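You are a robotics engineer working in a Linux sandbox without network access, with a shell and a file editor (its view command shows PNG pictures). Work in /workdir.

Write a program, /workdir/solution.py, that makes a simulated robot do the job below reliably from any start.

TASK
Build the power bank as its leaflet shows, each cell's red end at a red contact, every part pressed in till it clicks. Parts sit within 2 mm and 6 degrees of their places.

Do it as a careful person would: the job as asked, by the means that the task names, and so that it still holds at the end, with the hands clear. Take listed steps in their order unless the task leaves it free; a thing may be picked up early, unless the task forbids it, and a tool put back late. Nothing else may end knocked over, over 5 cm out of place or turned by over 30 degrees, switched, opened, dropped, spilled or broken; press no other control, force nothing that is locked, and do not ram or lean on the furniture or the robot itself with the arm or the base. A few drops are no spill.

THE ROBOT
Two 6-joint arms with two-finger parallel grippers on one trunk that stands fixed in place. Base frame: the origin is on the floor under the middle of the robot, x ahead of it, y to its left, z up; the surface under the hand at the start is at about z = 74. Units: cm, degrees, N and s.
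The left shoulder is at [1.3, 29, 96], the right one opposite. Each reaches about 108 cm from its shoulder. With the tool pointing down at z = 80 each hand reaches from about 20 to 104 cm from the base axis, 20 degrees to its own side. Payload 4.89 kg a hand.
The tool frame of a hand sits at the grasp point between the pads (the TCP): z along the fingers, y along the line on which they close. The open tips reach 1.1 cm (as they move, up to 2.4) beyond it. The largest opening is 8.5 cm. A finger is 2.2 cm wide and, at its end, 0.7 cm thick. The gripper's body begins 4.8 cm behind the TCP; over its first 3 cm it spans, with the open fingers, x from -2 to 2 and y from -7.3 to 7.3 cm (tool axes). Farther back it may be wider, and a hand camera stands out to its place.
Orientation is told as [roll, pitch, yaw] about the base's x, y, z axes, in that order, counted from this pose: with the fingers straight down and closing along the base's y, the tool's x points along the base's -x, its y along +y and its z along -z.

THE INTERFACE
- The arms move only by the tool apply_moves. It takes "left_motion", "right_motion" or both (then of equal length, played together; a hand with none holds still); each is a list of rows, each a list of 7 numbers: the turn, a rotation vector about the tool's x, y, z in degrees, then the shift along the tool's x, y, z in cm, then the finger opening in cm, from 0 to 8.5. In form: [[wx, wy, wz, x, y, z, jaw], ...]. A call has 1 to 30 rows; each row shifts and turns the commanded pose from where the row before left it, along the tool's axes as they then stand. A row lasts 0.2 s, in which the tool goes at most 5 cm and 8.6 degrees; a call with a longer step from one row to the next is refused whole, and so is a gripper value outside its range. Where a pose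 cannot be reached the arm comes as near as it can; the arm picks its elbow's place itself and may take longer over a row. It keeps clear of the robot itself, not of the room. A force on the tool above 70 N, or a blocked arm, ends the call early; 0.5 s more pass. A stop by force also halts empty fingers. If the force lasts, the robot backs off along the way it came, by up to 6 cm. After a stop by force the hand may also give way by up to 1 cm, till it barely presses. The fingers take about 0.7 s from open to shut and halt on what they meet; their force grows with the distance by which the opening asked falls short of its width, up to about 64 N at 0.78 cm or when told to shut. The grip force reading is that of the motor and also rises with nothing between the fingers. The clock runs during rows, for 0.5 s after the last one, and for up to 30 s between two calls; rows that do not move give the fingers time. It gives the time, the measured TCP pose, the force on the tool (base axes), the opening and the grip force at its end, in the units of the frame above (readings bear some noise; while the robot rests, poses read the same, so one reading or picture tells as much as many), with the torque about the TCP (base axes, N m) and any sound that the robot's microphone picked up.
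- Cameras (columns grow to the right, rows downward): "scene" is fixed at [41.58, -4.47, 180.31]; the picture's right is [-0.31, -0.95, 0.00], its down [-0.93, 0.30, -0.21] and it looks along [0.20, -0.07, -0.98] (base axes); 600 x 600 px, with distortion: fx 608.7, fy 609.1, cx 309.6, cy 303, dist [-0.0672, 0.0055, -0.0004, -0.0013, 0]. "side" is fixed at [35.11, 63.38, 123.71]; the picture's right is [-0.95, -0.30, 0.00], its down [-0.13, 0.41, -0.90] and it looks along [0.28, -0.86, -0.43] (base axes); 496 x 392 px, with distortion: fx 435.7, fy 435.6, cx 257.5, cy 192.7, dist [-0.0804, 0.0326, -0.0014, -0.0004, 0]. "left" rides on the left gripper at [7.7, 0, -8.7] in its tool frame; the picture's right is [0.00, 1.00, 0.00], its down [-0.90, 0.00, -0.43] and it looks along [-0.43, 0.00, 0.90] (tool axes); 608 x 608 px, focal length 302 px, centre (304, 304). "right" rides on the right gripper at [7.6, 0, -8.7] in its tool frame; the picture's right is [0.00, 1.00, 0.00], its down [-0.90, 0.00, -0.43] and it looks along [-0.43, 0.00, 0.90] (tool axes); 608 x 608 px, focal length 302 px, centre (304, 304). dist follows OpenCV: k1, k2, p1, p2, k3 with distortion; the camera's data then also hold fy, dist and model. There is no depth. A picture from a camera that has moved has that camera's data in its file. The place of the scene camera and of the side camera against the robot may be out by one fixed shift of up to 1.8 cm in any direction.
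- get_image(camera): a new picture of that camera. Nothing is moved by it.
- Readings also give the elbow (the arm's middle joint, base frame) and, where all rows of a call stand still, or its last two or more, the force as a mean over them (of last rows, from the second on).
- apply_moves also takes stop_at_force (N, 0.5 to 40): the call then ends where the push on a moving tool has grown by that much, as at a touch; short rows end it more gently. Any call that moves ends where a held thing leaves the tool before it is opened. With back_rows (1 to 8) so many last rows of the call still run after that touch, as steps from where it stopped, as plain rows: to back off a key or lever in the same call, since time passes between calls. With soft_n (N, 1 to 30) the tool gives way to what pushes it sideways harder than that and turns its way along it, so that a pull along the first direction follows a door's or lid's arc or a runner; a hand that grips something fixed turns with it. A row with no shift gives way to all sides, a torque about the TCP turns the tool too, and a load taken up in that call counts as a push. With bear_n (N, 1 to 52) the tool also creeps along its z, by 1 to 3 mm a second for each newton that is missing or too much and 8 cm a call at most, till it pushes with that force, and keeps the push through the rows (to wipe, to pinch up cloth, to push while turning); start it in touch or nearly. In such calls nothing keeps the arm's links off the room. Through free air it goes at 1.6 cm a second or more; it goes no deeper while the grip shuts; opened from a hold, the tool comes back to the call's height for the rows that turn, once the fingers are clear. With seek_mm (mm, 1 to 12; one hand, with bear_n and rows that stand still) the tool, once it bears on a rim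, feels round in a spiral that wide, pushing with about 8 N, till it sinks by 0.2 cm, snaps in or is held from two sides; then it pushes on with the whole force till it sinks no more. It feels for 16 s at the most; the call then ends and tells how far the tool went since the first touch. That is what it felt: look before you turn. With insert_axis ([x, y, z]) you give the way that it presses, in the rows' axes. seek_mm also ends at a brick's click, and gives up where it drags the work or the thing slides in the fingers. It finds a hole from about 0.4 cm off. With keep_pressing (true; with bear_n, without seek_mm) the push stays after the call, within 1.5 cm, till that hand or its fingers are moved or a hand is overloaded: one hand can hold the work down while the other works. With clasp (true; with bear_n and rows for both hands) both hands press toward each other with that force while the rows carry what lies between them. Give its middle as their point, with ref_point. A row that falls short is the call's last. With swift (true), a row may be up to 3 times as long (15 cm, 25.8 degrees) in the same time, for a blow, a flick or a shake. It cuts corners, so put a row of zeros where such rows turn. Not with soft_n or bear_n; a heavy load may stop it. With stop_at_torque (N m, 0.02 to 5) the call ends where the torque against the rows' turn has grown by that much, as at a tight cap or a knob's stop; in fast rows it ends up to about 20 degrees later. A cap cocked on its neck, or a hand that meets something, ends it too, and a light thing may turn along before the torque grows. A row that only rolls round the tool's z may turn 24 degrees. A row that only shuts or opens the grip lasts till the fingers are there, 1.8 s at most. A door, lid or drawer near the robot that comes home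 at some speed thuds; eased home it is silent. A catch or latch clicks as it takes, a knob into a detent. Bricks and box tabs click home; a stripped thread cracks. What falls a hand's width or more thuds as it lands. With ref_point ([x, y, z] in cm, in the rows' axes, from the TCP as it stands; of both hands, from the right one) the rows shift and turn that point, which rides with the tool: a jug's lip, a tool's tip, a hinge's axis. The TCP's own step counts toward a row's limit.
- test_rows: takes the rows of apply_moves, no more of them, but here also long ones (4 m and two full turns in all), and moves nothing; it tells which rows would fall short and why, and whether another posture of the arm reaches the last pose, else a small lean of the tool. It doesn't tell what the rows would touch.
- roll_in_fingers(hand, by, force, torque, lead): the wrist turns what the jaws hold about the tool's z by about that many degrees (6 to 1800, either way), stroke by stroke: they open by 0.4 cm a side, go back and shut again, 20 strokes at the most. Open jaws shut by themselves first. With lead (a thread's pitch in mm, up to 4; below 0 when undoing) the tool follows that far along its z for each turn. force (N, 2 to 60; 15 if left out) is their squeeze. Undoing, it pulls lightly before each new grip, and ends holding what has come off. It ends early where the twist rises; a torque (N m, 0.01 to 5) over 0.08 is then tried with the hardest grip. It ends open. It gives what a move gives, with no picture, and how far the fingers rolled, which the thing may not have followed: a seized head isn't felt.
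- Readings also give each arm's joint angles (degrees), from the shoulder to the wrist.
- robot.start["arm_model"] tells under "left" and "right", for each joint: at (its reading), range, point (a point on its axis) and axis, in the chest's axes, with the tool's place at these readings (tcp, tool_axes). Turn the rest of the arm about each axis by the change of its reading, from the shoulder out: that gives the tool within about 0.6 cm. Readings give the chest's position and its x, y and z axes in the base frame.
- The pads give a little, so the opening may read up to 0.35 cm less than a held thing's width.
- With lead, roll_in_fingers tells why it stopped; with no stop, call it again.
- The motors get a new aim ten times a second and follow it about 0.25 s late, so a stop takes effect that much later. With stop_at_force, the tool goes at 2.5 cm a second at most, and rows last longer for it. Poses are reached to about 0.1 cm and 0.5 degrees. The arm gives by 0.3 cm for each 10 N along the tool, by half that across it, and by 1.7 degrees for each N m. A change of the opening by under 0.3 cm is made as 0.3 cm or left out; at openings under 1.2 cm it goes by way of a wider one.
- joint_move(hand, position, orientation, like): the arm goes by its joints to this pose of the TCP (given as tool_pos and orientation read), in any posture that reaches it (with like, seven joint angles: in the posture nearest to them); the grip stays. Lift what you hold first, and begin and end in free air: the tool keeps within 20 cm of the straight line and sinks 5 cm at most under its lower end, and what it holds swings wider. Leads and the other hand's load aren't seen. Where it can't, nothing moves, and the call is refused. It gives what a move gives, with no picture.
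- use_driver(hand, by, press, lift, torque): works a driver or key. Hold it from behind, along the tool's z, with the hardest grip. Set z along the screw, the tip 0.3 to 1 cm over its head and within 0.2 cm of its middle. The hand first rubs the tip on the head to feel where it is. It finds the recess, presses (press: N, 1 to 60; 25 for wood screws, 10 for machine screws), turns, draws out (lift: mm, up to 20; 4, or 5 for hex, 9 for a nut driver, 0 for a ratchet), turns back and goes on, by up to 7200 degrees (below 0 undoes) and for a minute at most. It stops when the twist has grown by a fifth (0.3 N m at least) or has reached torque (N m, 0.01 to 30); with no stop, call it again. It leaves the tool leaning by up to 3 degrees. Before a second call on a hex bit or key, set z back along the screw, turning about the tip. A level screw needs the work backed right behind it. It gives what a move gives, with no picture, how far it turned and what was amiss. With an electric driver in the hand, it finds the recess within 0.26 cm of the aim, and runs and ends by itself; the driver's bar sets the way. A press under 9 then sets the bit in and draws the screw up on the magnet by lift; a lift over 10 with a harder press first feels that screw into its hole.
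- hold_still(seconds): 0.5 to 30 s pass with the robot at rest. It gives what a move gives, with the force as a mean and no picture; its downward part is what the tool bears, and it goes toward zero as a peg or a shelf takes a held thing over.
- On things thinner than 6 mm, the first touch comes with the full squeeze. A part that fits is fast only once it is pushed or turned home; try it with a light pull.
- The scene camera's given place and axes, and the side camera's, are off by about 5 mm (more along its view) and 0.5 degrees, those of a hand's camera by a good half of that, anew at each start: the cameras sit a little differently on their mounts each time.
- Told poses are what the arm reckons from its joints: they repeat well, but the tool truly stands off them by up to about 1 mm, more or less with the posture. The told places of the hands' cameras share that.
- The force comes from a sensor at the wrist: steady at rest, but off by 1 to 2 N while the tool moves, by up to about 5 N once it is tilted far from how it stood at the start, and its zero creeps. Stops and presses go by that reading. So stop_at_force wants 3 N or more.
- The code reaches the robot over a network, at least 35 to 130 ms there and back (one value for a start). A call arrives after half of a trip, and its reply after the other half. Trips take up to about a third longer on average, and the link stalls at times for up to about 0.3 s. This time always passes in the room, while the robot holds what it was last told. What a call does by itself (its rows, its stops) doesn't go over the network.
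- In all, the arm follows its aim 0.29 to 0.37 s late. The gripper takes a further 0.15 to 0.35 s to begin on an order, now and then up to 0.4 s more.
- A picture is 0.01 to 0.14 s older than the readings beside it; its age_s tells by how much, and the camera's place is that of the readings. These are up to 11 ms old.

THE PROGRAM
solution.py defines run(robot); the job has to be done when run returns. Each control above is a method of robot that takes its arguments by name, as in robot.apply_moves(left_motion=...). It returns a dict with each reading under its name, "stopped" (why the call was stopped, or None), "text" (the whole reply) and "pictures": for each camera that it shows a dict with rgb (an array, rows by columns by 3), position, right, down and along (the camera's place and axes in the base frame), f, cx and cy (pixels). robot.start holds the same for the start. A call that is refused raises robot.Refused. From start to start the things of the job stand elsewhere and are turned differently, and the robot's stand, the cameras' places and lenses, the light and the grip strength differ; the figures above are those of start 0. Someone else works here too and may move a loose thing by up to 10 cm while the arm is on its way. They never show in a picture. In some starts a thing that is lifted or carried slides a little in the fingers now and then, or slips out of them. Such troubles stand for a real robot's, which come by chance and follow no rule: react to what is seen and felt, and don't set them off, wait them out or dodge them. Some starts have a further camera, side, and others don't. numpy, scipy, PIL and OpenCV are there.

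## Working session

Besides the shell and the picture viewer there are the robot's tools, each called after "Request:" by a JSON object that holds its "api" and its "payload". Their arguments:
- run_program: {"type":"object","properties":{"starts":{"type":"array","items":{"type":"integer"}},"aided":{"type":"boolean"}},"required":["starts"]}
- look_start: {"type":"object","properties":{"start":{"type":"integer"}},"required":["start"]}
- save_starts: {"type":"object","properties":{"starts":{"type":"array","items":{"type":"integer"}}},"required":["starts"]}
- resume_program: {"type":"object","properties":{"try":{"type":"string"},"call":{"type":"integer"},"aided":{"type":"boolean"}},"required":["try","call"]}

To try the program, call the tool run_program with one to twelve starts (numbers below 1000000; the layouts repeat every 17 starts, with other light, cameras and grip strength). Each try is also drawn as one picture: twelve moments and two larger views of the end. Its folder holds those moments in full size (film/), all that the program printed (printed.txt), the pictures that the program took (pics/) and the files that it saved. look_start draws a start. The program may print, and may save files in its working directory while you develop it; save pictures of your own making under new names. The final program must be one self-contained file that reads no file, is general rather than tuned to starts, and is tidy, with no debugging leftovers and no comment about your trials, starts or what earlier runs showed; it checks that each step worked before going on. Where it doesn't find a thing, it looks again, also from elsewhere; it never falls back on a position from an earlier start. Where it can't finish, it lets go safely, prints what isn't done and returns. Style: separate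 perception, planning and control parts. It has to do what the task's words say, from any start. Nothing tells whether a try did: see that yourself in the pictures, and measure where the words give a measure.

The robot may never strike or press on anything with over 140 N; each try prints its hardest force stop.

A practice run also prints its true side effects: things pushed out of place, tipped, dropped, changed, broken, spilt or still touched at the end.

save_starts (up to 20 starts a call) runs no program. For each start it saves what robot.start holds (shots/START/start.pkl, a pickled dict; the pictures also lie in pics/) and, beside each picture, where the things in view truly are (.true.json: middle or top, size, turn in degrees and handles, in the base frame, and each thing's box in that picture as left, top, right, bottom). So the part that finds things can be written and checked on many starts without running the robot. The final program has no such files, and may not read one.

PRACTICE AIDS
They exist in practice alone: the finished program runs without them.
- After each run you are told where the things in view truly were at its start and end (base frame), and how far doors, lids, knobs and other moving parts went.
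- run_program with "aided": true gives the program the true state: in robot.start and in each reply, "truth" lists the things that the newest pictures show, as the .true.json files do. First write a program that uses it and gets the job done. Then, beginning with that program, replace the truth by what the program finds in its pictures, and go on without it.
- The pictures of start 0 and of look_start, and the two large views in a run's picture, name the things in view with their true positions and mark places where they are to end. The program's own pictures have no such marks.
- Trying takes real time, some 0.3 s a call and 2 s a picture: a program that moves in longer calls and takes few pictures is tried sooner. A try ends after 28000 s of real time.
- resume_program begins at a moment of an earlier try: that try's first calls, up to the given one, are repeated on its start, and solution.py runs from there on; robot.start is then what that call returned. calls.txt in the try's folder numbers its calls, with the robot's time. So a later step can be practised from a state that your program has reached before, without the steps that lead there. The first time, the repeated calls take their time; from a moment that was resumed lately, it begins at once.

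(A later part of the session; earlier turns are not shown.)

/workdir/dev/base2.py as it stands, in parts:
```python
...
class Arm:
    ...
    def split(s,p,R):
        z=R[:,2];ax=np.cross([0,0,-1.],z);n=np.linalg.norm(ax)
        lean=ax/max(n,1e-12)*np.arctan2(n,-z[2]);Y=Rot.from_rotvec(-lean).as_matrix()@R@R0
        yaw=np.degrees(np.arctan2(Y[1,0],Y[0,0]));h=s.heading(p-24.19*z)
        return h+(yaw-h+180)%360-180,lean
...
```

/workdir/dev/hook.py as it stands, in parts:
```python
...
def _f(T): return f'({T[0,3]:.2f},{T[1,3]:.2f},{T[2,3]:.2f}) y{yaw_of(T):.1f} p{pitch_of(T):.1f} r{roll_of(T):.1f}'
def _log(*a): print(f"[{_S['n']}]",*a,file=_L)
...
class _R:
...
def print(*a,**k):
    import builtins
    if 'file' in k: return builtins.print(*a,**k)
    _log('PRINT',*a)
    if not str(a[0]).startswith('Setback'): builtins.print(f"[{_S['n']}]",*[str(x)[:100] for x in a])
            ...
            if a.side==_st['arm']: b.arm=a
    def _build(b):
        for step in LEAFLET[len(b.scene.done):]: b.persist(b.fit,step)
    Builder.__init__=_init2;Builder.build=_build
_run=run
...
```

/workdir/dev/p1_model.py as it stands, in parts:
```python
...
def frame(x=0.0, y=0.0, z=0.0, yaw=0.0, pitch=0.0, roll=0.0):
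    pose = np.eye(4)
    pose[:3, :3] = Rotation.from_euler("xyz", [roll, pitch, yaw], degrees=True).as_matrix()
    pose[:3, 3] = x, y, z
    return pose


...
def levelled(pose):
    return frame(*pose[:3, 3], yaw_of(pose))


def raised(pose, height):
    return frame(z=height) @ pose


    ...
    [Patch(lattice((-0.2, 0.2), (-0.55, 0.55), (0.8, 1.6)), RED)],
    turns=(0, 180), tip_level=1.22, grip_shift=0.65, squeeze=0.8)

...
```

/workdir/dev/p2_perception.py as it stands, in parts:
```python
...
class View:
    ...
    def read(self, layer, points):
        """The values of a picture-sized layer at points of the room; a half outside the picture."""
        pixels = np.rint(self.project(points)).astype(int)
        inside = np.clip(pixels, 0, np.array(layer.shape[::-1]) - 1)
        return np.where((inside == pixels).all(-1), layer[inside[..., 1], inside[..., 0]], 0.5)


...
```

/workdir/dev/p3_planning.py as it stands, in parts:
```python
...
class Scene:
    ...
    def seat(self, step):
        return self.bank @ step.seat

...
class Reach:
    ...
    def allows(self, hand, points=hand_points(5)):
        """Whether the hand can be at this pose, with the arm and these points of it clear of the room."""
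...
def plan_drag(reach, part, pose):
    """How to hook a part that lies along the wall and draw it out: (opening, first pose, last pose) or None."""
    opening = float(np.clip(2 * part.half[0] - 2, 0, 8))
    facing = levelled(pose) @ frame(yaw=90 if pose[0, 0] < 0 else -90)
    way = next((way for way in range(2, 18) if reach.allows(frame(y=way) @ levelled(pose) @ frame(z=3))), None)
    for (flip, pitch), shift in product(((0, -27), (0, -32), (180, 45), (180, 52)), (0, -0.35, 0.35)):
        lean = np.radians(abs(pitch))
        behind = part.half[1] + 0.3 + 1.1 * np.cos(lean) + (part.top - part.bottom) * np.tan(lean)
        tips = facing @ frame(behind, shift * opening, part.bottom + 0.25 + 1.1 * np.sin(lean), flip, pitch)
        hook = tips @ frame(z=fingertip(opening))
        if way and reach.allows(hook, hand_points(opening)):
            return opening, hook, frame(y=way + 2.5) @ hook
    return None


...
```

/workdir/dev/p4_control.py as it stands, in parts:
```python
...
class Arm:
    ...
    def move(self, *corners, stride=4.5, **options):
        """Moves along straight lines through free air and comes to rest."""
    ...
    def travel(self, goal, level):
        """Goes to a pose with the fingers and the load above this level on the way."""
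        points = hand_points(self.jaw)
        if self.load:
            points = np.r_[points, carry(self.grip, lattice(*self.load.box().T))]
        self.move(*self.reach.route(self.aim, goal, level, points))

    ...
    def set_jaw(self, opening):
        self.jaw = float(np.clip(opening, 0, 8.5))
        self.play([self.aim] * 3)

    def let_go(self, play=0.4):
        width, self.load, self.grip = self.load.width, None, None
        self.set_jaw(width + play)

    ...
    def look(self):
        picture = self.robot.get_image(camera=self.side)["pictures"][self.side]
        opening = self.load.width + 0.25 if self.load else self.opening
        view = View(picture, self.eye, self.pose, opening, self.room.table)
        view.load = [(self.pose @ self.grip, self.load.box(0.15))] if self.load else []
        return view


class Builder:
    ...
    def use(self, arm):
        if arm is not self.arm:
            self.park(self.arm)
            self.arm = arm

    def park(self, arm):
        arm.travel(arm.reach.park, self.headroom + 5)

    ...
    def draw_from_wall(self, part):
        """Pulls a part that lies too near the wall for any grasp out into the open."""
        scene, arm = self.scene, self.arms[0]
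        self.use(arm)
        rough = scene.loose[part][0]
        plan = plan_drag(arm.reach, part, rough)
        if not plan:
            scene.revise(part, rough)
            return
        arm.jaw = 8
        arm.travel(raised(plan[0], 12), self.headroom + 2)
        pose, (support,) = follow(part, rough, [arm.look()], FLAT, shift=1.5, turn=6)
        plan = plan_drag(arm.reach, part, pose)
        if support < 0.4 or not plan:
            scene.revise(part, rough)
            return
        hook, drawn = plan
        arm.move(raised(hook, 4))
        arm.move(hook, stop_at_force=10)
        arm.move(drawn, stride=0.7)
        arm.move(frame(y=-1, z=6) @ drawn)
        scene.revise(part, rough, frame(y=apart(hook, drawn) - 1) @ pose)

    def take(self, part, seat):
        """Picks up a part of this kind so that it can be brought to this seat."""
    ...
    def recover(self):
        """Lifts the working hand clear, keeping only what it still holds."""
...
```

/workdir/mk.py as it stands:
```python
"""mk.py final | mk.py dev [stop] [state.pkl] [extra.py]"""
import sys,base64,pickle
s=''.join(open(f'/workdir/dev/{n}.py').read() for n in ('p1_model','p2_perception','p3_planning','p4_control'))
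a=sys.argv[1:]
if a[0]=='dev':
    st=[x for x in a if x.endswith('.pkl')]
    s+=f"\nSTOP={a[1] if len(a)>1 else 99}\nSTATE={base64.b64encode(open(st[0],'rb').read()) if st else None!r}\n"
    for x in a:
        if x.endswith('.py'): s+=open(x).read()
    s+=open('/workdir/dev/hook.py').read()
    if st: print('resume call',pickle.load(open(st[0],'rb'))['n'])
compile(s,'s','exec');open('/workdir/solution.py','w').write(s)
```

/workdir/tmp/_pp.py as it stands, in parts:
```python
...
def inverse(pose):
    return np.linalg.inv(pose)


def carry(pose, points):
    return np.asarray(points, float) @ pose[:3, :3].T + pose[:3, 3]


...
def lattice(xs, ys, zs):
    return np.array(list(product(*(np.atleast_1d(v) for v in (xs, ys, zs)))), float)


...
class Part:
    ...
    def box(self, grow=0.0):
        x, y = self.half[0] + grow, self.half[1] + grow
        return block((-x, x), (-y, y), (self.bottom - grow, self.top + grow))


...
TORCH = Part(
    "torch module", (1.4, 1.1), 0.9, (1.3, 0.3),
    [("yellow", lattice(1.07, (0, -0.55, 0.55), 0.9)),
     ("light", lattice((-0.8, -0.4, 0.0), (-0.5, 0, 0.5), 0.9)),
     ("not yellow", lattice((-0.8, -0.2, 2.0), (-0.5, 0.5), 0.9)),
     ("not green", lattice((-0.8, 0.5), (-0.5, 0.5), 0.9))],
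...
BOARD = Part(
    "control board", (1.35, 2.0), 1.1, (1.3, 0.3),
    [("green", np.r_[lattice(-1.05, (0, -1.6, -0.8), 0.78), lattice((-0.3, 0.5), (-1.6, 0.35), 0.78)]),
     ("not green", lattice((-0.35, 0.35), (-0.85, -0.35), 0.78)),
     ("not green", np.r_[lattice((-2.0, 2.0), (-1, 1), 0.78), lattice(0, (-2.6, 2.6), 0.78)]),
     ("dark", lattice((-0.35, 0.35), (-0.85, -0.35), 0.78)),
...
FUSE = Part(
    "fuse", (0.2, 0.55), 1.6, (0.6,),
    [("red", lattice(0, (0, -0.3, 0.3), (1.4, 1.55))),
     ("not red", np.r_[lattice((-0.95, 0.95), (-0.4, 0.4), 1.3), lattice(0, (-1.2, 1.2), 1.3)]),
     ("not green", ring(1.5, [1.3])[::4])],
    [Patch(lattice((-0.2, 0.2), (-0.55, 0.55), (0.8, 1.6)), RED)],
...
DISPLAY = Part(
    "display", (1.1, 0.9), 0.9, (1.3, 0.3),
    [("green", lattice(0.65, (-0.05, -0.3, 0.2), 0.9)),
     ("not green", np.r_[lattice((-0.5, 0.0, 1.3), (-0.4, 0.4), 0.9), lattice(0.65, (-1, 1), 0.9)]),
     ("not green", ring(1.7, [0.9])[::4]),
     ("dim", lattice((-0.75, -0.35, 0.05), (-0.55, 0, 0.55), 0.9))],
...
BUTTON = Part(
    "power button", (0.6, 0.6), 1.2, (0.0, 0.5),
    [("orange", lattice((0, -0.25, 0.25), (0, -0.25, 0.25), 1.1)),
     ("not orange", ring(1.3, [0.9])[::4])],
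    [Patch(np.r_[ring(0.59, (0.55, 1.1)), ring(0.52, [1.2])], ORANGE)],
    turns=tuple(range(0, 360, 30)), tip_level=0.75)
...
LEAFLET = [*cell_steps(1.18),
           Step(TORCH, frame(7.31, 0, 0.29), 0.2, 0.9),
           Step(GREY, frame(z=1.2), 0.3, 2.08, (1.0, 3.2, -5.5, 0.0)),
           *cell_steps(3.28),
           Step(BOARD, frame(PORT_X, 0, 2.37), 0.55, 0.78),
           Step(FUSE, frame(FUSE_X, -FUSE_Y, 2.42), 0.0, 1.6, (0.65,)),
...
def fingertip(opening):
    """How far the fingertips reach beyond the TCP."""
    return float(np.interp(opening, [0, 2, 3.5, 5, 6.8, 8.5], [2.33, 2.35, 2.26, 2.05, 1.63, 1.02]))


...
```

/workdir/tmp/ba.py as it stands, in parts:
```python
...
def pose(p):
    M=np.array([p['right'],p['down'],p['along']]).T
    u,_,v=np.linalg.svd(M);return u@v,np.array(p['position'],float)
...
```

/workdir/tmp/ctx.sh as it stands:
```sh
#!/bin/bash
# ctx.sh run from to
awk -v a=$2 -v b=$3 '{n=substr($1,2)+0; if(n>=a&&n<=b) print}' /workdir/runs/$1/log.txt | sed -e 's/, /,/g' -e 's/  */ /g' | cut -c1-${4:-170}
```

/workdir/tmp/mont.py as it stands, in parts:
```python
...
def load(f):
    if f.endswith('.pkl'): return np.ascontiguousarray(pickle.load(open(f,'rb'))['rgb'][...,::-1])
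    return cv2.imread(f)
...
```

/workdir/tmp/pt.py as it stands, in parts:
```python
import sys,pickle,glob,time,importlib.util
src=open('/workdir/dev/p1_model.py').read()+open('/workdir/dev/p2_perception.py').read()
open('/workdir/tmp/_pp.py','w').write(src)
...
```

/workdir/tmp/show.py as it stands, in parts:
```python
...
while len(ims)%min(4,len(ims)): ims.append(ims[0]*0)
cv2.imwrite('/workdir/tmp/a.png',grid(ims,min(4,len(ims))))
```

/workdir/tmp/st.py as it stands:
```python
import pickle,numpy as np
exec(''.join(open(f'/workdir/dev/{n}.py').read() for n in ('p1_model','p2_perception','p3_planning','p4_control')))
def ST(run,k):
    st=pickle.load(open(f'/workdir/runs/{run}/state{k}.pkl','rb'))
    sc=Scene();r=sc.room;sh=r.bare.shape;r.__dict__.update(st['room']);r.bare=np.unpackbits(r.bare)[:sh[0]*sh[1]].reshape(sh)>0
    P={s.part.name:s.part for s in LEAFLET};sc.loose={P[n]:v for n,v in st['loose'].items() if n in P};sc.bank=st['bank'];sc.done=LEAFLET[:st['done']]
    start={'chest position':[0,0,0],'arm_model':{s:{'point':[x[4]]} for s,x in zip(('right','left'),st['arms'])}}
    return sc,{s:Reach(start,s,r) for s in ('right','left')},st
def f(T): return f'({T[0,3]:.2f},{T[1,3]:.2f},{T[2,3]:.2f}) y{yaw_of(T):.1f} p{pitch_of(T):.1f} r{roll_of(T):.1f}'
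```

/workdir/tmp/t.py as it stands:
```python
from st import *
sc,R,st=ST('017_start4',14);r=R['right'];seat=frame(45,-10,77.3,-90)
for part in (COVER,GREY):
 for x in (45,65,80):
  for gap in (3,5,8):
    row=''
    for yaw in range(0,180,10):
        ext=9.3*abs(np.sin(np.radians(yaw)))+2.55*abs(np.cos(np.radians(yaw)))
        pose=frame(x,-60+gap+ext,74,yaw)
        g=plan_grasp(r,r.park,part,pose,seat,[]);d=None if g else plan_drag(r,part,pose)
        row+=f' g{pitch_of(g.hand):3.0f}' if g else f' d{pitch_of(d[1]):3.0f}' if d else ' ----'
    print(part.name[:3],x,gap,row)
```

```bash
cd /workdir; python3 - <<'E'
p='dev/p3_planning.py';s=open(p).read()
s=s.replace("reach.allows(frame(y=way) @ levelled(pose) @ frame(z=3))), None)","reach.allows(frame(*pose[:3, 3] + (0, way, 3)))), None)")
open(p,'w').write(s)
p='dev/p4_control.py';s=open(p).read()
s=s.replace('''        arm.jaw = 8
        arm.travel(raised(plan[0], 12), self.headroom + 2)''','''        arm.jaw = 8
        arm.travel(raised(plan[1], 12), self.headroom + 2)''')
s=s.replace("        hook, drawn = plan\n","        arm.jaw, hook, drawn = plan\n")
open(p,'w').write(s)
p='dev/p1_model.py';s=open(p).read()
s=s.replace("grip_shift=0.65, squeeze=0.8)","grip_shift=0.65, squeeze=1.1)")
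open(p,'w').write(s)
E
cd tmp; python3 t.py | awk '{print $1,$2,$3,gsub(/----/,"")}' | tr '\n' ';'; cat ../dev/e7.py | head -30; python3 - <<'E'
import pickle
s=pickle.load(open('/workdir/shots/0/start.pkl','rb'))
import numpy as np
for k in ('right',):
    m=s['arm_model'][k]
    for a in ('point','axis','tcp','tool_axes','slides'): print(a,np.round(np.array(m[a],float),2).tolist())
E
```

```text
top 45 3 1;top 45 5 0;top 45 8 0;top 65 3 1;top 65 5 0;top 65 8 0;top 80 3 1;top 80 5 0;top 80 8 0;gre 45 3 2;gre 45 5 0;gre 45 8 0;gre 65 3 3;gre 65 5 1;gre 65 8 0;gre 80 3 3;gre 80 5 1;gre 80 8 0;def run(robot):
    a=Arm(robot,'right');a.grip(0.3)
    for k,(c,v) in enumerate((((74.4,-28.9),0.9),((68.9,-28.3),-0.9))):
        if k:
            pick(a,np.array(c)+Rz(-96)[:2,0]*0.5,-96,75.85,1.1,sq=0.8);a.go([45.8,-16,85],Rof([0,0,-90]))
        C,Y=base(a,'grey');P=C+Rz(Y)@[5.5+0.5,v,0]
        if k: a.fine(np.array([P[0],P[1],74+3.14+1.25+0.3+2.41]),Rof([0,0,Y]))
        a.snap(f'fuseover{k}');a.push(40,16)
        print(brief(a.truth('fuse',a.p)));a.snap(f'fuseset{k}');a.grip(1.5);a.up(3);a.snap(f'fusein{k}');print(brief(a.truth('fuse',a.p)),brief(a.truth('grey')))
    robot.hold_still(seconds=0.5)
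    pick(a,[75.6,-18.6],-86,75.8,1.8);a.go([45.2,-17,84],Rof([0,0,-90]));C,Y=base(a,'grey');P=C+Rz(Y)@[7.52,-0.6,0];a.fine(np.array([P[0],P[1],80.8]),Rof([0,0,Y]));a.snap('dispover')
    a.push(4,14,0.15);a.grip(2.2);a.up(3);a.snap('displaid')
    press(a,P,Y,78.2);a.snap('dispin')
    R=Rof([0,-27,-99]);q=np.array([71,-52.1,0])+Rz(-9)@[0,-2.55-1.0-1.0,74.75];q=q-R[:,2]*tip(8)
    a.go([65,-35,88],Rof([0,0,-99]),jaw=8);a.go(q+[0,12,8],R);a.go(q+[0,0,4],R);a.go(q,R,step=1);a.go(q+[0,8,0],R,step=0.7);a.go(a.p+[0,-1,5]);t=a.truth('cover');a.go([70,-40,85])
    pick(a,t['centre'],t['yaw'],74.3,5.1,2,lift=7);a.snap('coverheld')
    a.go([51,-10,84],Rof([0,0,-90]));a.snap('coverside');C,Y=base(a,'grey');print(C,Y,brief(a.truth('cover')))
    a.fine(C+[0,0,74+3.28+0.3+2.1+1.3],Rof([0,0,Y]));a.snap('coverover');robot.hold_still(seconds=0.5);a.push(6,14,0.15);print(brief(a.truth('cover')));a.grip(7);a.up(4);a.snap('coverlaid');print(brief(a.truth('cover')))
    for u in (0,4.5,-6.5):
        C,Y=base(a,'cover');r=press(a,C+Rz(Y)@[u,0,0],Y,79,60);print(brief(a.truth('cover')))
        if r:break
    a.go(C+[0,-9,83],jaw=3);a.snap('coverin')
    robot.hold_still(seconds=0.5)
    pick(a,[73.7,-35.5],-103,75.35,2.3);a.snap('paneheld');a.go([45.2,-17,84],Rof([0,0,-90]));C,Y=base(a,'cover');P=C+Rz(Y)@[7.52,-0.6,0];a.fine(np.array([P[0],P[1],74+4.6+2.42+0.7]),Rof([0,0,Y]));a.snap('paneover');print(C,Y,brief(a.truth('pane')))
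    a.push(4,14,0.15);print(brief(a.truth('pane')));a.grip(2.7);a.up(3);a.snap('panelaid');print(brief(a.truth('pane')))
    press(a,P,Y,78.7);a.snap('panein');print(brief(a.truth('pane')))
    robot.hold_still(seconds=0.5)
    pick(a,[44.2,-44.8],-90,74.75,1.2,lift=8);a.snap('buttonheld');a.go([47.2,-17,84],Rof([0,0,-90]));C,Y=base(a,'cover');P=C+Rz(Y)@[7.52,1.5,0];a.fine(np.array([P[0],P[1],74+4.6+2.42+0.75+0.4]),Rof([0,0,Y]));a.snap('buttonover');print(C,Y,brief(a.truth('button')))
    robot.hold_still(seconds=0.5)
    a.push(6,14,0.15);print(brief(a.truth('button')));a.grip(1.7);a.up(3);a.snap('buttonlaid');print(brief(a.truth('button')))
point [[6.0, -42.0, 0.0], [8.02, -28.35, 0.0], [8.02, -28.35, 0.0], [22.34, -43.72, 39.2], [59.01, -49.15, 26.45], [60.87, -36.59, 26.45], [70.77, -38.09, 16.46]]
axis [[0.0, 0.0, 1.0], [0.15, 0.99, 0.0], [0.0, 0.0, 0.0], [0.15, 0.99, 0.0], [-0.15, -0.99, 0.0], [-0.99, 0.15, -0.0], [0.0, -0.0, -1.0]]
tcp [70.79, -38.14, 2.26]
tool_axes [[-1.0, -0.0, -0.0], [-0.0, 1.0, -0.0], [0.0, -0.0, -1.0]]
slides [0.0, 0.0, 0.0, 0.0, 0.0, 0.0, 0.0]
```

```bash
cd /workdir; python3 - <<'E'
p='dev/hook.py';s=open(p).read()
s=s.replace('''    def _build(b):
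        for step''','''    def _build(b):
        if 'EXP' in globals(): return EXP(b)
        for step''')
open(p,'w').write(s)
E
cat > dev/x1.py <<'E'
def meeting(place, right, left):
    up, across = right[:3, 2] + left[:3, 2], left[:3, 2] - right[:3, 2]
    up, across = up / np.linalg.norm(up), across / np.linalg.norm(across)
    pose = frame(*place); pose[:3, :3] = np.cross(across, up), across, up
    return pose
def snap(b,name,cam):
    p=b.arms[0].robot.r.get_image(camera=cam)['pictures'][cam];cv2.imwrite(f'{name}.png',p['rgb'][...,::-1])
def EXP(b):
    R,L=b.arms;sc=b.scene
    for k,(part,free) in enumerate(((FUSE,0.12),(BUTTON,0.22),(TORCH,0.12),(DISPLAY,0.12),(BOARD,0.12))):
        step=next(s for s in LEAFLET if s.part is part)
        try:
            b.take(part,sc.seat(step));assert b.arm is R
            top=inverse(R.grip);flip=0 if top[0,0]>0 else 180
            w=0.45 if part is BUTTON else part.width
            side=frame(yaw=flip)@frame(-0.15 if part is FUSE else -0.3 if part is BUTTON else 0,0,part.tip_level-free-1.1,180,-90)@frame(z=fingertip(w))
            P=meeting((57,0,83),top,side)
            _log('meet',_f(P@top),_f(P@side))
            R.travel(P@top,b.headroom)
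            L.jaw=w+1.0
            L.travel(P@side@frame(z=6),b.headroom+3);L.look();snap(b,f'{k}side','side');
            L.move(P@side@frame(z=2.5));L.look();R.look()
            if part is BOARD:
                L.move(P@side@frame(z=6));b.park(L);R.move(P@top@frame(pitch=-25));R.let_go(2);R.move(R.aim@frame(z=4));
            else:
                L.move(P@side,stride=0.5,stop_at_force=6);L.look();snap(b,f'{k}side2','side')
                L.set_jaw(w-0.4);L.look()
                R.let_go(1.0);R.move(R.aim@frame(z=4),stride=1);L.look();b.park(R);b.arm=L
                low=np.min(carry(inverse(side),lattice(*part.box().T))[:,2])
                G=frame(52+4*k,-3,74-low+0.35,-60);L.travel(G,b.headroom);L.set_jaw(w+1);L.move(raised(G,3))
        except Setback as e:
            print('X',e);b.recover()
            for a in b.arms: a.load=None;a.jaw=4;b.park(a)
    b.use(R);R.jaw=4
    for x in (53,61,68):
        for yaw in (0,90,-90):
            R.travel(frame(x,-3,81,yaw)@frame(5,0,0),b.headroom);R.look()
E
python3 mk.py dev 99 runs/017_start8/state0.pkl dev/x1.py; head -3 runs/017_start8/calls.txt; grep -n "===== 0" runs/017_start8/log.txt; sed -n '78,90p' runs/017_start8/calls.txt; wc -l runs/017_start8/calls.txt
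```

```text
resume call 62
1 1.5 s apply_moves
2 1.6 s get_image
3 3.7 s apply_moves
51:[62] ===== 0 cell t=88.2
78 111.2 s apply_moves
79 112.1 s apply_moves
80 113.0 s apply_moves
81 114.5 s apply_moves
82 116.0 s apply_moves
83 116.1 s get_image
84 117.9 s apply_moves
85 119.2 s apply_moves
86 120.3 s apply_moves
87 121.2 s apply_moves
88 122.1 s apply_moves
89 123.0 s apply_moves
90 123.9 s apply_moves
554 runs/017_start8/calls.txt
```

Request:
{"api": "resume_program", "payload": {"try": "017_start8", "call": 62, "aided": true}}

```text
start 8: the program crashed; ended at 185 s after 62 calls; force stops 0; side effects: pb lamp is still touched; picture: runs/018_start8/film.png
truly, at the start (base frame, cm): white bottom shell middle [51.3, -16.4, 74.7], turned -135.0 degrees; grey middle shell middle [46.1, -36.0, 75.2], turned -45.0 degrees; torch module middle [74.5, -7.3, 75.7], turned -98.0 degrees; green control board middle [77.3, -12.7, 75.8], turned -84.0 degrees; charge display middle [80.1, -7.3, 75.7], turned -80.0 degrees; red blade fuse middle [80.1, -17.7, 75.4], turned -90.0 degrees; red blade fuse middle [74.5, -17.7, 75.4], turned -90.0 degrees; teal top cover middle [68.7, -40.6, 74.6], turned 62.0 degrees; smoked window pane middle [80.1, -24.3, 75.4], turned -97.0 degrees; orange power button middle [63.3, -27.2, 74.6], turned -19.0 degrees; green lithium cell middle [50.1, 9.1, 74.9], turned 3.0 degrees; green lithium cell middle [66.7, 11.7, 75.4], turned 90.0 degrees; green lithium cell middle [72.4, 20.7, 74.9], turned 155.0 degrees; green lithium cell middle [84.7, 13.9, 74.9], turned -10.0 degrees; green lithium cell middle [58.3, 6.6, 75.3], turned -175.0 degrees; green lithium cell middle [66.7, 2.3, 75.4], turned -90.0 degrees
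truly, at the end (base frame, cm): white bottom shell middle [45.0, -10.4, 74.7], turned -90.0 degrees; grey middle shell middle [46.1, -36.0, 75.2], turned -45.0 degrees; torch module middle [74.5, -7.3, 77.3], turned -98.0 degrees; green control board middle [77.3, -12.7, 75.8], turned -84.0 degrees; charge display middle [80.1, -7.3, 75.7], turned -80.0 degrees; red blade fuse middle [80.1, -17.7, 75.4], turned -90.0 degrees; red blade fuse middle [52.5, -3.7, 74.2], turned 120.0 degrees; teal top cover middle [68.7, -40.6, 74.6], turned 62.0 degrees; smoked window pane middle [80.1, -24.3, 75.4], turned -97.0 degrees; orange power button middle [56.5, -3.6, 74.5], turned 99.0 degrees; green lithium cell middle [50.1, 9.1, 74.9], turned 3.0 degrees; green lithium cell middle [66.7, 11.7, 75.4], turned 90.0 degrees; green lithium cell middle [72.4, 20.7, 74.9], turned 155.0 degrees; green lithium cell middle [84.7, 13.9, 74.9], turned -10.0 degrees; green lithium cell middle [58.3, 6.6, 75.3], turned -175.0 degrees; green lithium cell middle [66.7, 2.3, 75.4], turned -90.0 degrees
Traceback (most recent call last):
  File "solution.py", line 1518, in run
    def run(robot): _run(_R(robot))
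                    ~~~~^^^^^^^^^^^
  File "solution.py", line 1393, in run
    builder.build()
    ~~~~~~~~~~~~~^^
  File "solution.py", line 1514, in _build
    if 'EXP' in globals(): return EXP(b)
                                  ~~~^^^
  File "solution.py", line 1417, in EXP
    b.take(part,sc.seat(step));assert b.arm is R
                                      ^^^^^^^^^^
AssertionError
```

```bash
cd /workdir; tmp/ctx.sh 018_start8 63 140 120 | grep -v -E "sight|fit" | head -60; ls runs/018_start8/ runs/018_start8/pics | tr '\n' ' '
```

```text
[63] l 14 [73.99,38.09,110.01] [0.1,0.2,-0.1] tip 34.99 F [-0.2,0.0,-0.1] w 8.53 0.1 
[64] r 16 [72.01,-24.72,80.39] [0.0,-0.2,-105.3] tip 4.06 F [-0.1,0.3,0.3] w 2.32 0.0 
[66] r 3 [74.49,-18.37,80.14] [0.0,-0.3,-89.7] tip 3.81 F [-0.2,0.3,0.3] w 2.32 0.0 
[68] r 3 [74.51,-18.35,78.12] [0.0,-0.2,-89.8] tip 1.79 F [0.1,0.2,0.4] w 2.32 0.1 
[69] r 3 [74.51,-18.35,78.12] [0.0,-0.2,-89.8] tip 1.78 F [0.1,0.8,1.0] w 1.08 52.8 
[70] r 3 [74.49,-18.37,79.66] [0.0,-0.2,-89.8] tip 3.32 F [-0.2,0.7,0.1] w 1.08 52.6 
[70] meet (57.00,-2.03,85.95) y90.0 p-45.0 r-0.0 (57.00,1.55,84.55) y-90.0 p-45.0 r0.0
[71] r 30 [57.05,-2.05,86.01] [0.2,-45.0,90.0] tip 9.67 F [0.7,0.2,-1.6] w 1.08 52.7 
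[72] r 1 [57.04,-2.05,86.02] [0.1,-45.0,90.0] tip 9.68 F [0.5,0.0,-1.2] w 1.08 52.4 
[73] l 18 [56.93,5.77,88.82] [0.0,-45.0,-90.2] tip 12.48 F [1.2,-0.7,1.3] w 2.12 0.1 
[75] l 2 [56.97,3.28,86.35] [0.0,-44.9,-90.1] tip 10.01 F [0.5,-1.0,1.5] w 2.12 0.0 
[78] l 6 [57.01,1.51,84.56] [0.0,-44.9,-90.1] tip 8.22 F [1.3,-0.9,1.9] w 2.12 0.1 
[80] l 3 [56.96,1.52,84.56] [-0.1,-44.9,-90.1] tip 8.22 F [0.0,-1.0,1.8] w 1.08 28.5 
[82] r 3 [57.06,-2.05,86.02] [0.0,-45.0,90.0] tip 9.67 F [0.6,0.5,-1.0] w 2.08 0.1 
[83] r 5 [57.03,-4.9,88.81] [0.0,-45.0,90.0] tip 12.46 F [0.4,0.6,-2.0] w 2.08 0.0 
[85] r 18 [73.98,-38.11,109.92] [0.1,-0.2,-0.1] tip 33.57 F [0.2,-0.2,-0.4] w 2.08 0.0 
[86] l 12 [52.03,-3.03,76.71] [0.1,0.0,-60.2] tip 0.37 F [0.1,0.2,0.7] w 1.08 28.1 
[87] l 3 [52.03,-3.03,76.71] [0.1,0.0,-59.7] tip 0.37 F [0.2,0.2,0.7] w 2.12 0.1 
[88] l 2 [52.01,-3.01,79.76] [0.1,-0.1,-59.7] tip 3.42 F [0.1,-0.4,-0.3] w 2.12 0.1 
[89] l 15 [74.01,38.1,109.99] [-0.1,-0.2,0.1] tip 33.65 F [-0.1,-0.3,0.2] w 2.12 0.0 
[90] r 9 [69.77,-27.87,80.31] [0.0,-0.1,-8.2] tip 3.98 F [-0.2,-0.1,-0.3] w 2.36 0.1 
[92] r 4 [63.21,-27.17,79.6] [0.0,-0.1,-8.2] tip 3.27 F [0.1,-0.1,0.1] w 2.36 0.1 
[94] r 3 [63.28,-27.18,77.08] [0.0,0.0,-9.6] tip 0.75 F [0.0,0.2,0.4] w 2.36 0.1 
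[95] r 3 [63.28,-27.19,77.09] [0.0,0.0,-9.6] tip 0.75 F [0.0,0.2,0.3] w 1.2 23.3 
[96] r 3 [63.27,-27.18,78.59] [0.0,0.0,-9.6] tip 2.25 F [0.0,0.4,0.2] w 1.2 23.7 
[96] meet (57.00,-2.18,85.19) y90.0 p-45.0 r-0.0 (57.00,1.84,84.04) y-90.0 p-45.0 r0.0
[97] r 21 [57.07,-2.16,85.29] [0.2,-45.4,89.9] tip 8.95 F [0.2,-0.2,-1.3] w 1.2 23.1 
[98] l 18 [56.96,6.09,88.33] [0.0,-44.9,-90.1] tip 11.99 F [1.1,-0.9,2.2] w 1.4 0.0 
[100] l 2 [56.98,3.64,85.76] [0.0,-44.8,-90.0] tip 9.42 F [0.8,-0.7,1.5] w 1.4 0.0 
[103] l 6 [57.02,1.9,84.1] [0.0,-44.8,-90.0] tip 7.76 F [1.0,-1.1,2.1] w 1.4 0.1 
[105] l 3 [57.0,1.9,84.1] [0.0,-44.8,-90.0] tip 7.76 F [0.1,-0.4,2.0] w 0.52 50.0 
[107] r 3 [57.08,-2.19,85.28] [0.1,-45.4,89.8] tip 8.94 F [0.0,0.1,-1.1] w 2.2 0.0 
[108] r 5 [57.0,-5.04,88.08] [0.1,-45.4,89.8] tip 11.74 F [0.0,0.3,-1.2] w 2.2 0.0 
[110] r 18 [74.02,-38.08,110.05] [0.1,0.0,0.1] tip 33.71 F [-0.2,0.1,0.3] w 2.2 0.0 
[111] l 12 [55.97,-2.97,77.01] [-0.1,-0.3,-60.0] tip 0.67 F [-0.5,0.6,0.6] w 0.52 49.5 
[112] l 3 [55.99,-2.97,77.0] [-0.1,-0.3,-60.0] tip 0.66 F [-0.5,0.4,0.7] w 1.48 0.0 
[113] l 2 [56.01,-2.99,80.0] [-0.1,-0.3,-60.0] tip 3.66 F [-0.3,0.1,-0.1] w 1.48 0.0 
[114] l 8 [73.52,-14.64,80.47] [-0.2,-0.2,-98.1] tip 4.20 F [-0.4,-0.3,-0.1] w 3.4 0.1 
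[116] l 3 [74.43,-7.3,80.13] [-0.1,-0.2,-98.1] tip 3.86 F [-0.2,-0.6,0.2] w 3.4 0.1 
[118] l 3 [74.43,-7.31,78.12] [-0.2,-0.2,-98.1] tip 1.85 F [0.1,0.4,1.3] w 3.4 0.0 
[119] l 3 [74.43,-7.3,78.04] [-0.2,-0.2,-98.1] tip 1.70 F [0.2,0.4,1.3] w 2.2 19.8 
[120] l 3 [74.45,-7.33,79.6] [-0.2,-0.2,-98.1] tip 3.26 F [-0.1,0.3,-0.5] w 2.2 19.6 
runs/018_start8/: 0side.png 0side2.png 1side.png 1side2.png calls.txt film film.png log.txt pics printed.txt solution.py v101.pkl v102.pkl v104.pkl v106.pkl v109.pkl v115.pkl v117.pkl v65.pkl v67.pkl v74.pkl v76.pkl v77.pkl v79.pkl v81.pkl v84.pkl v91.pkl v93.pkl v99.pkl  runs/018_start8/pics: 077_left.json 077_left.png 081_right.json 081_right.png 084_right.json 084_right.png 092_left.json 092_left.png 093_side.json 093_side.png 096_left.json 096_left.png 097_right.json 097_right.png 099_left.json 099_left.png 100_side.json 100_side.png 102_left.json 102_left.png 106_left.json 106_left.png 115_right.json 115_right.png 117_right.json 117_right.png 124_left.json 124_left.png 125_side.json 125_side.png 127_left.json 127_left.png 128_right.json 128_right.png 130_left.json 130_left.png 131_side.json 131_side.png 134_left.json 134_left.png 137_left.json 137_left.png 144_left.json 144_left.png 147_left.json 147_left.png 
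```

```bash
cd /workdir; cat > tmp/cr.py <<'E'
"""cr.py dir file[:cx,cy,half] ... -> a.png"""
import sys,cv2,numpy as np,glob
ims=[]
for a in sys.argv[2:]:
    n,*c=a.split(':');im=cv2.imread(glob.glob(f'/workdir/runs/{sys.argv[1]}/pics/{n}*.png')[0])
    if c: x,y,h=map(int,c[0].split(','));im=im[max(0,y-h):y+h,max(0,x-h):x+h]
    im=cv2.resize(im,(400,400),interpolation=cv2.INTER_CUBIC);cv2.putText(im,a,(4,14),0,0.45,(0,255,255),1);ims.append(im)
while len(ims)%min(4,len(ims)): ims.append(ims[0]*0)
k=min(4,len(ims));cv2.imwrite('/workdir/tmp/a.png',np.vstack([np.hstack(ims[i:i+k]) for i in range(0,len(ims),k)]))
E
python3 tmp/cr.py 018_start8 092:304,320,90 096:304,350,70 100:190,190,110 106:304,390,70 124:304,320,90 127:304,350,70 131:190,190,110 137:304,390,70
```

```text
(no output)
```

View /workdir/tmp/a.png

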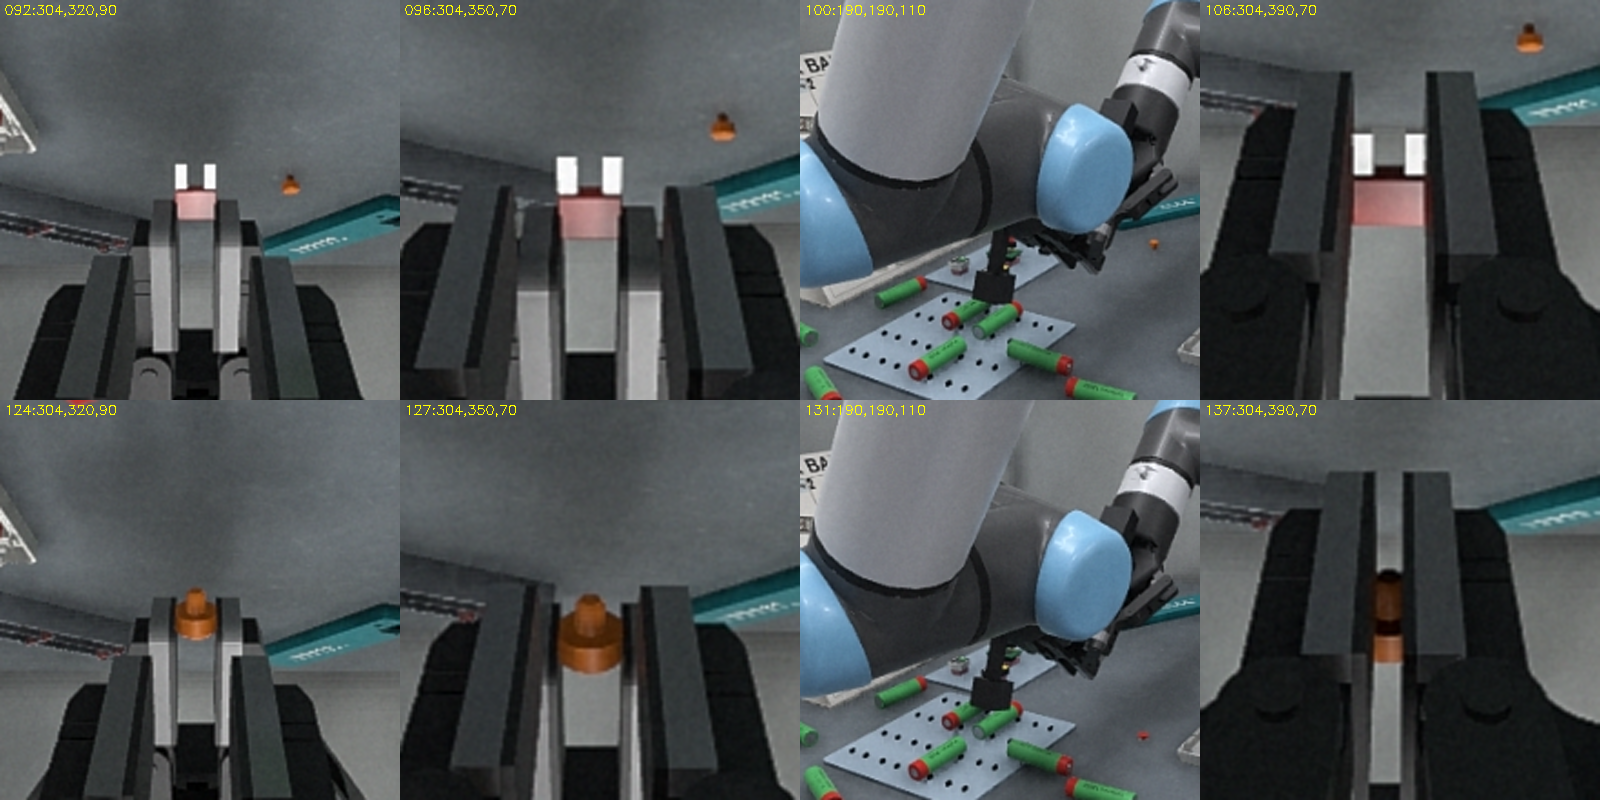

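```bash
cd /workdir; python3 - <<'E'
p='dev/x1.py';s=open(p).read()
s=s.replace("b.take(part,sc.seat(step));assert b.arm is R","b.use(R);b.arms=[R];b.take(part,sc.seat(step));b.arms=[R,L]")
s=s.replace("G=frame(52+4*k,-3,74-low+0.35,-60)","G=frame(52+5*k,-3,74-low+0.35,-60)")
s=s.replace("b.park(L);R.move(P@top@frame(pitch=-25));R.let_go(2);R.move(R.aim@frame(z=4));","b.park(L);R.move(frame(0,-6,0)@P@top@frame(pitch=-35));R.let_go(2);R.move(R.aim@frame(z=4));")
s=s.replace("for x in (53,61,68):","for x in (54,64):")
open(p,'w').write(s)
E
python3 mk.py dev 99 runs/017_start8/state0.pkl dev/x1.py
```

```text
resume call 62
```

Request:
{"api": "resume_program", "payload": {"try": "017_start8", "call": 62, "aided": true}}

```text
start 8: the program ran to its end; ended at 343 s after 147 calls; force stops 0; side effects: none; picture: runs/019_start8/film.png
truly, at the start (base frame, cm): white bottom shell middle [51.3, -16.4, 74.7], turned -135.0 degrees; grey middle shell middle [46.1, -36.0, 75.2], turned -45.0 degrees; torch module middle [74.5, -7.3, 75.7], turned -98.0 degrees; green control board middle [77.3, -12.7, 75.8], turned -84.0 degrees; charge display middle [80.1, -7.3, 75.7], turned -80.0 degrees; red blade fuse middle [80.1, -17.7, 75.4], turned -90.0 degrees; red blade fuse middle [74.5, -17.7, 75.4], turned -90.0 degrees; teal top cover middle [68.7, -40.6, 74.6], turned 62.0 degrees; smoked window pane middle [80.1, -24.3, 75.4], turned -97.0 degrees; orange power button middle [63.3, -27.2, 74.6], turned -19.0 degrees; green lithium cell middle [50.1, 9.1, 74.9], turned 3.0 degrees; green lithium cell middle [66.7, 11.7, 75.4], turned 90.0 degrees; green lithium cell middle [72.4, 20.7, 74.9], turned 155.0 degrees; green lithium cell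 middle [84.7, 13.9, 74.9], turned -10.0 degrees; green lithium cell middle [58.3, 6.6, 75.3], turned -175.0 degrees; green lithium cell middle [66.7, 2.3, 75.4], turned -90.0 degrees
truly, at the end (base frame, cm): white bottom shell middle [45.0, -10.4, 74.7], turned -90.0 degrees; grey middle shell middle [46.1, -36.0, 75.2], turned -45.0 degrees; torch module middle [62.6, -4.0, 75.4], turned 120.0 degrees; green control board middle [57.1, -4.4, 74.6], turned 85.0 degrees; charge display middle [67.6, -3.9, 75.1], turned 120.0 degrees; red blade fuse middle [80.1, -17.7, 75.4], turned -90.0 degrees; red blade fuse middle [52.4, -3.7, 74.2], turned 120.0 degrees; teal top cover middle [68.7, -40.6, 74.6], turned 62.0 degrees; smoked window pane middle [80.1, -24.3, 75.4], turned -97.0 degrees; orange power button middle [59.0, -0.5, 74.6], turned 45.0 degrees; green lithium cell middle [50.1, 9.1, 74.9], turned 3.0 degrees; green lithium cell middle [66.7, 11.7, 75.4], turned 90.0 degrees; green lithium cell middle [72.4, 20.7, 74.9], turned 155.0 degrees; green lithium cell middle [84.7, 13.9, 74.9], turned -10.0 degrees; green lithium cell middle [58.3, 6.6, 75.3], turned -175.0 degrees; green lithium cell middle [66.7, 2.3, 75.4], turned -90.0 degrees
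[200] Not fitted: cell, cell, cell, cell, torch module, grey middle shell, cell, cell, cell, cell, control
```

```bash
cd /workdir; grep -E "PRINT|left the" runs/019_start8/log.txt | cut -c1-150; ls runs/019_start8/pics/*.png | sed 's/.*\///' | tr '\n' ' '; python3 - <<'E'
import pickle,glob
f=sorted(glob.glob('/workdir/runs/019_start8/v*.pkl'),key=lambda f:int(f.split('/v')[-1][:-4]))[-2]
for t in pickle.load(open(f,'rb'))['truth']:
    if 'cell' not in t['name']: print(t['name'],t['centre'],t['size'],t['yaw'],t['tilt'],[k for k in t if k not in('name','centre','size','yaw','tilt')])
E
```

```text
[200] PRINT Not fitted: cell, cell, cell, cell, torch module, grey middle shell, cell, cell, cell, cell, control board, fuse, fuse, display, top cover
078_left.png 082_right.png 084_right.png 093_left.png 094_side.png 097_left.png 098_right.png 100_left.png 101_side.png 103_left.png 107_left.png 116_right.png 118_right.png 126_left.png 127_side.png 129_left.png 130_right.png 132_left.png 133_side.png 135_left.png 139_left.png 147_right.png 150_right.png 158_left.png 159_side.png 161_left.png 162_right.png 164_left.png 165_side.png 168_left.png 171_left.png 179_right.png 182_right.png 184_right.png 186_right.png 193_left.png 194_side.png 196_left.png 197_right.png 199_left.png 200_side.png 202_left.png 206_left.png 214_right.png 216_right.png 223_left.png 224_side.png 226_left.png 227_right.png 235_right.png 237_right.png 239_right.png 241_right.png 243_right.png 246_right.png white bottom shell [45.0, -10.4, 74.7] [18.6, 5.1, 1.5] -90.0 0 ['foot_top_z']
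grey middle shell [46.1, -36.0, 75.2] [18.6, 5.1, 2.4] -45.0 0 ['foot_top_z']
torch module [62.6, -4.0, 75.4] [2.8, 2.2, 0.9] 120.0 90 ['foot_top_z']
green control board [57.1, -4.4, 74.6] [2.7, 4.0, 1.1] 85.0 0 ['foot_top_z']
charge display [67.6, -3.9, 75.1] [2.2, 1.8, 0.9] 120.0 90 ['foot_top_z']
red blade fuse [80.1, -17.7, 75.4] [0.4, 1.1, 1.6] -90.0 0 ['foot_top_z']
red blade fuse [52.4, -3.7, 74.2] [0.4, 1.1, 1.6] 120.0 90 ['foot_top_z']
teal top cover [68.7, -40.6, 74.6] [18.6, 5.1, 1.3] 62.0 0 ['foot_top_z']
smoked window pane [80.1, -24.3, 75.4] [2.7, 2.3, 0.3] -97.0 0 ['foot_top_z']
orange power button [59.0, -0.5, 74.6] [1.2, 1.2, 1.2] 45.0 79 ['foot_top_z']
```

```bash
cd /workdir; python3 tmp/cr.py 019_start8 161:304,350,80 196:304,350,80 226:304,350,80 223:304,330,100 235:304,250,200 237:304,250,200 241:304,250,200 246:304,250,200; cp tmp/a.png tmp/b.png; python3 - <<'E'
import cv2,numpy as np
a=[cv2.imread(f'/workdir/runs/019_start8/pics/{n}_right.png') for n in (235,239,243)]
b=cv2.imread('/workdir/tmp/b.png')[:400]
cv2.imwrite('/workdir/tmp/a.png',np.vstack([b,cv2.resize(np.hstack([x[20:420,104:504] for x in a]),(1600,533),interpolation=cv2.INTER_CUBIC)]))
E
```

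```text
(no output)
```

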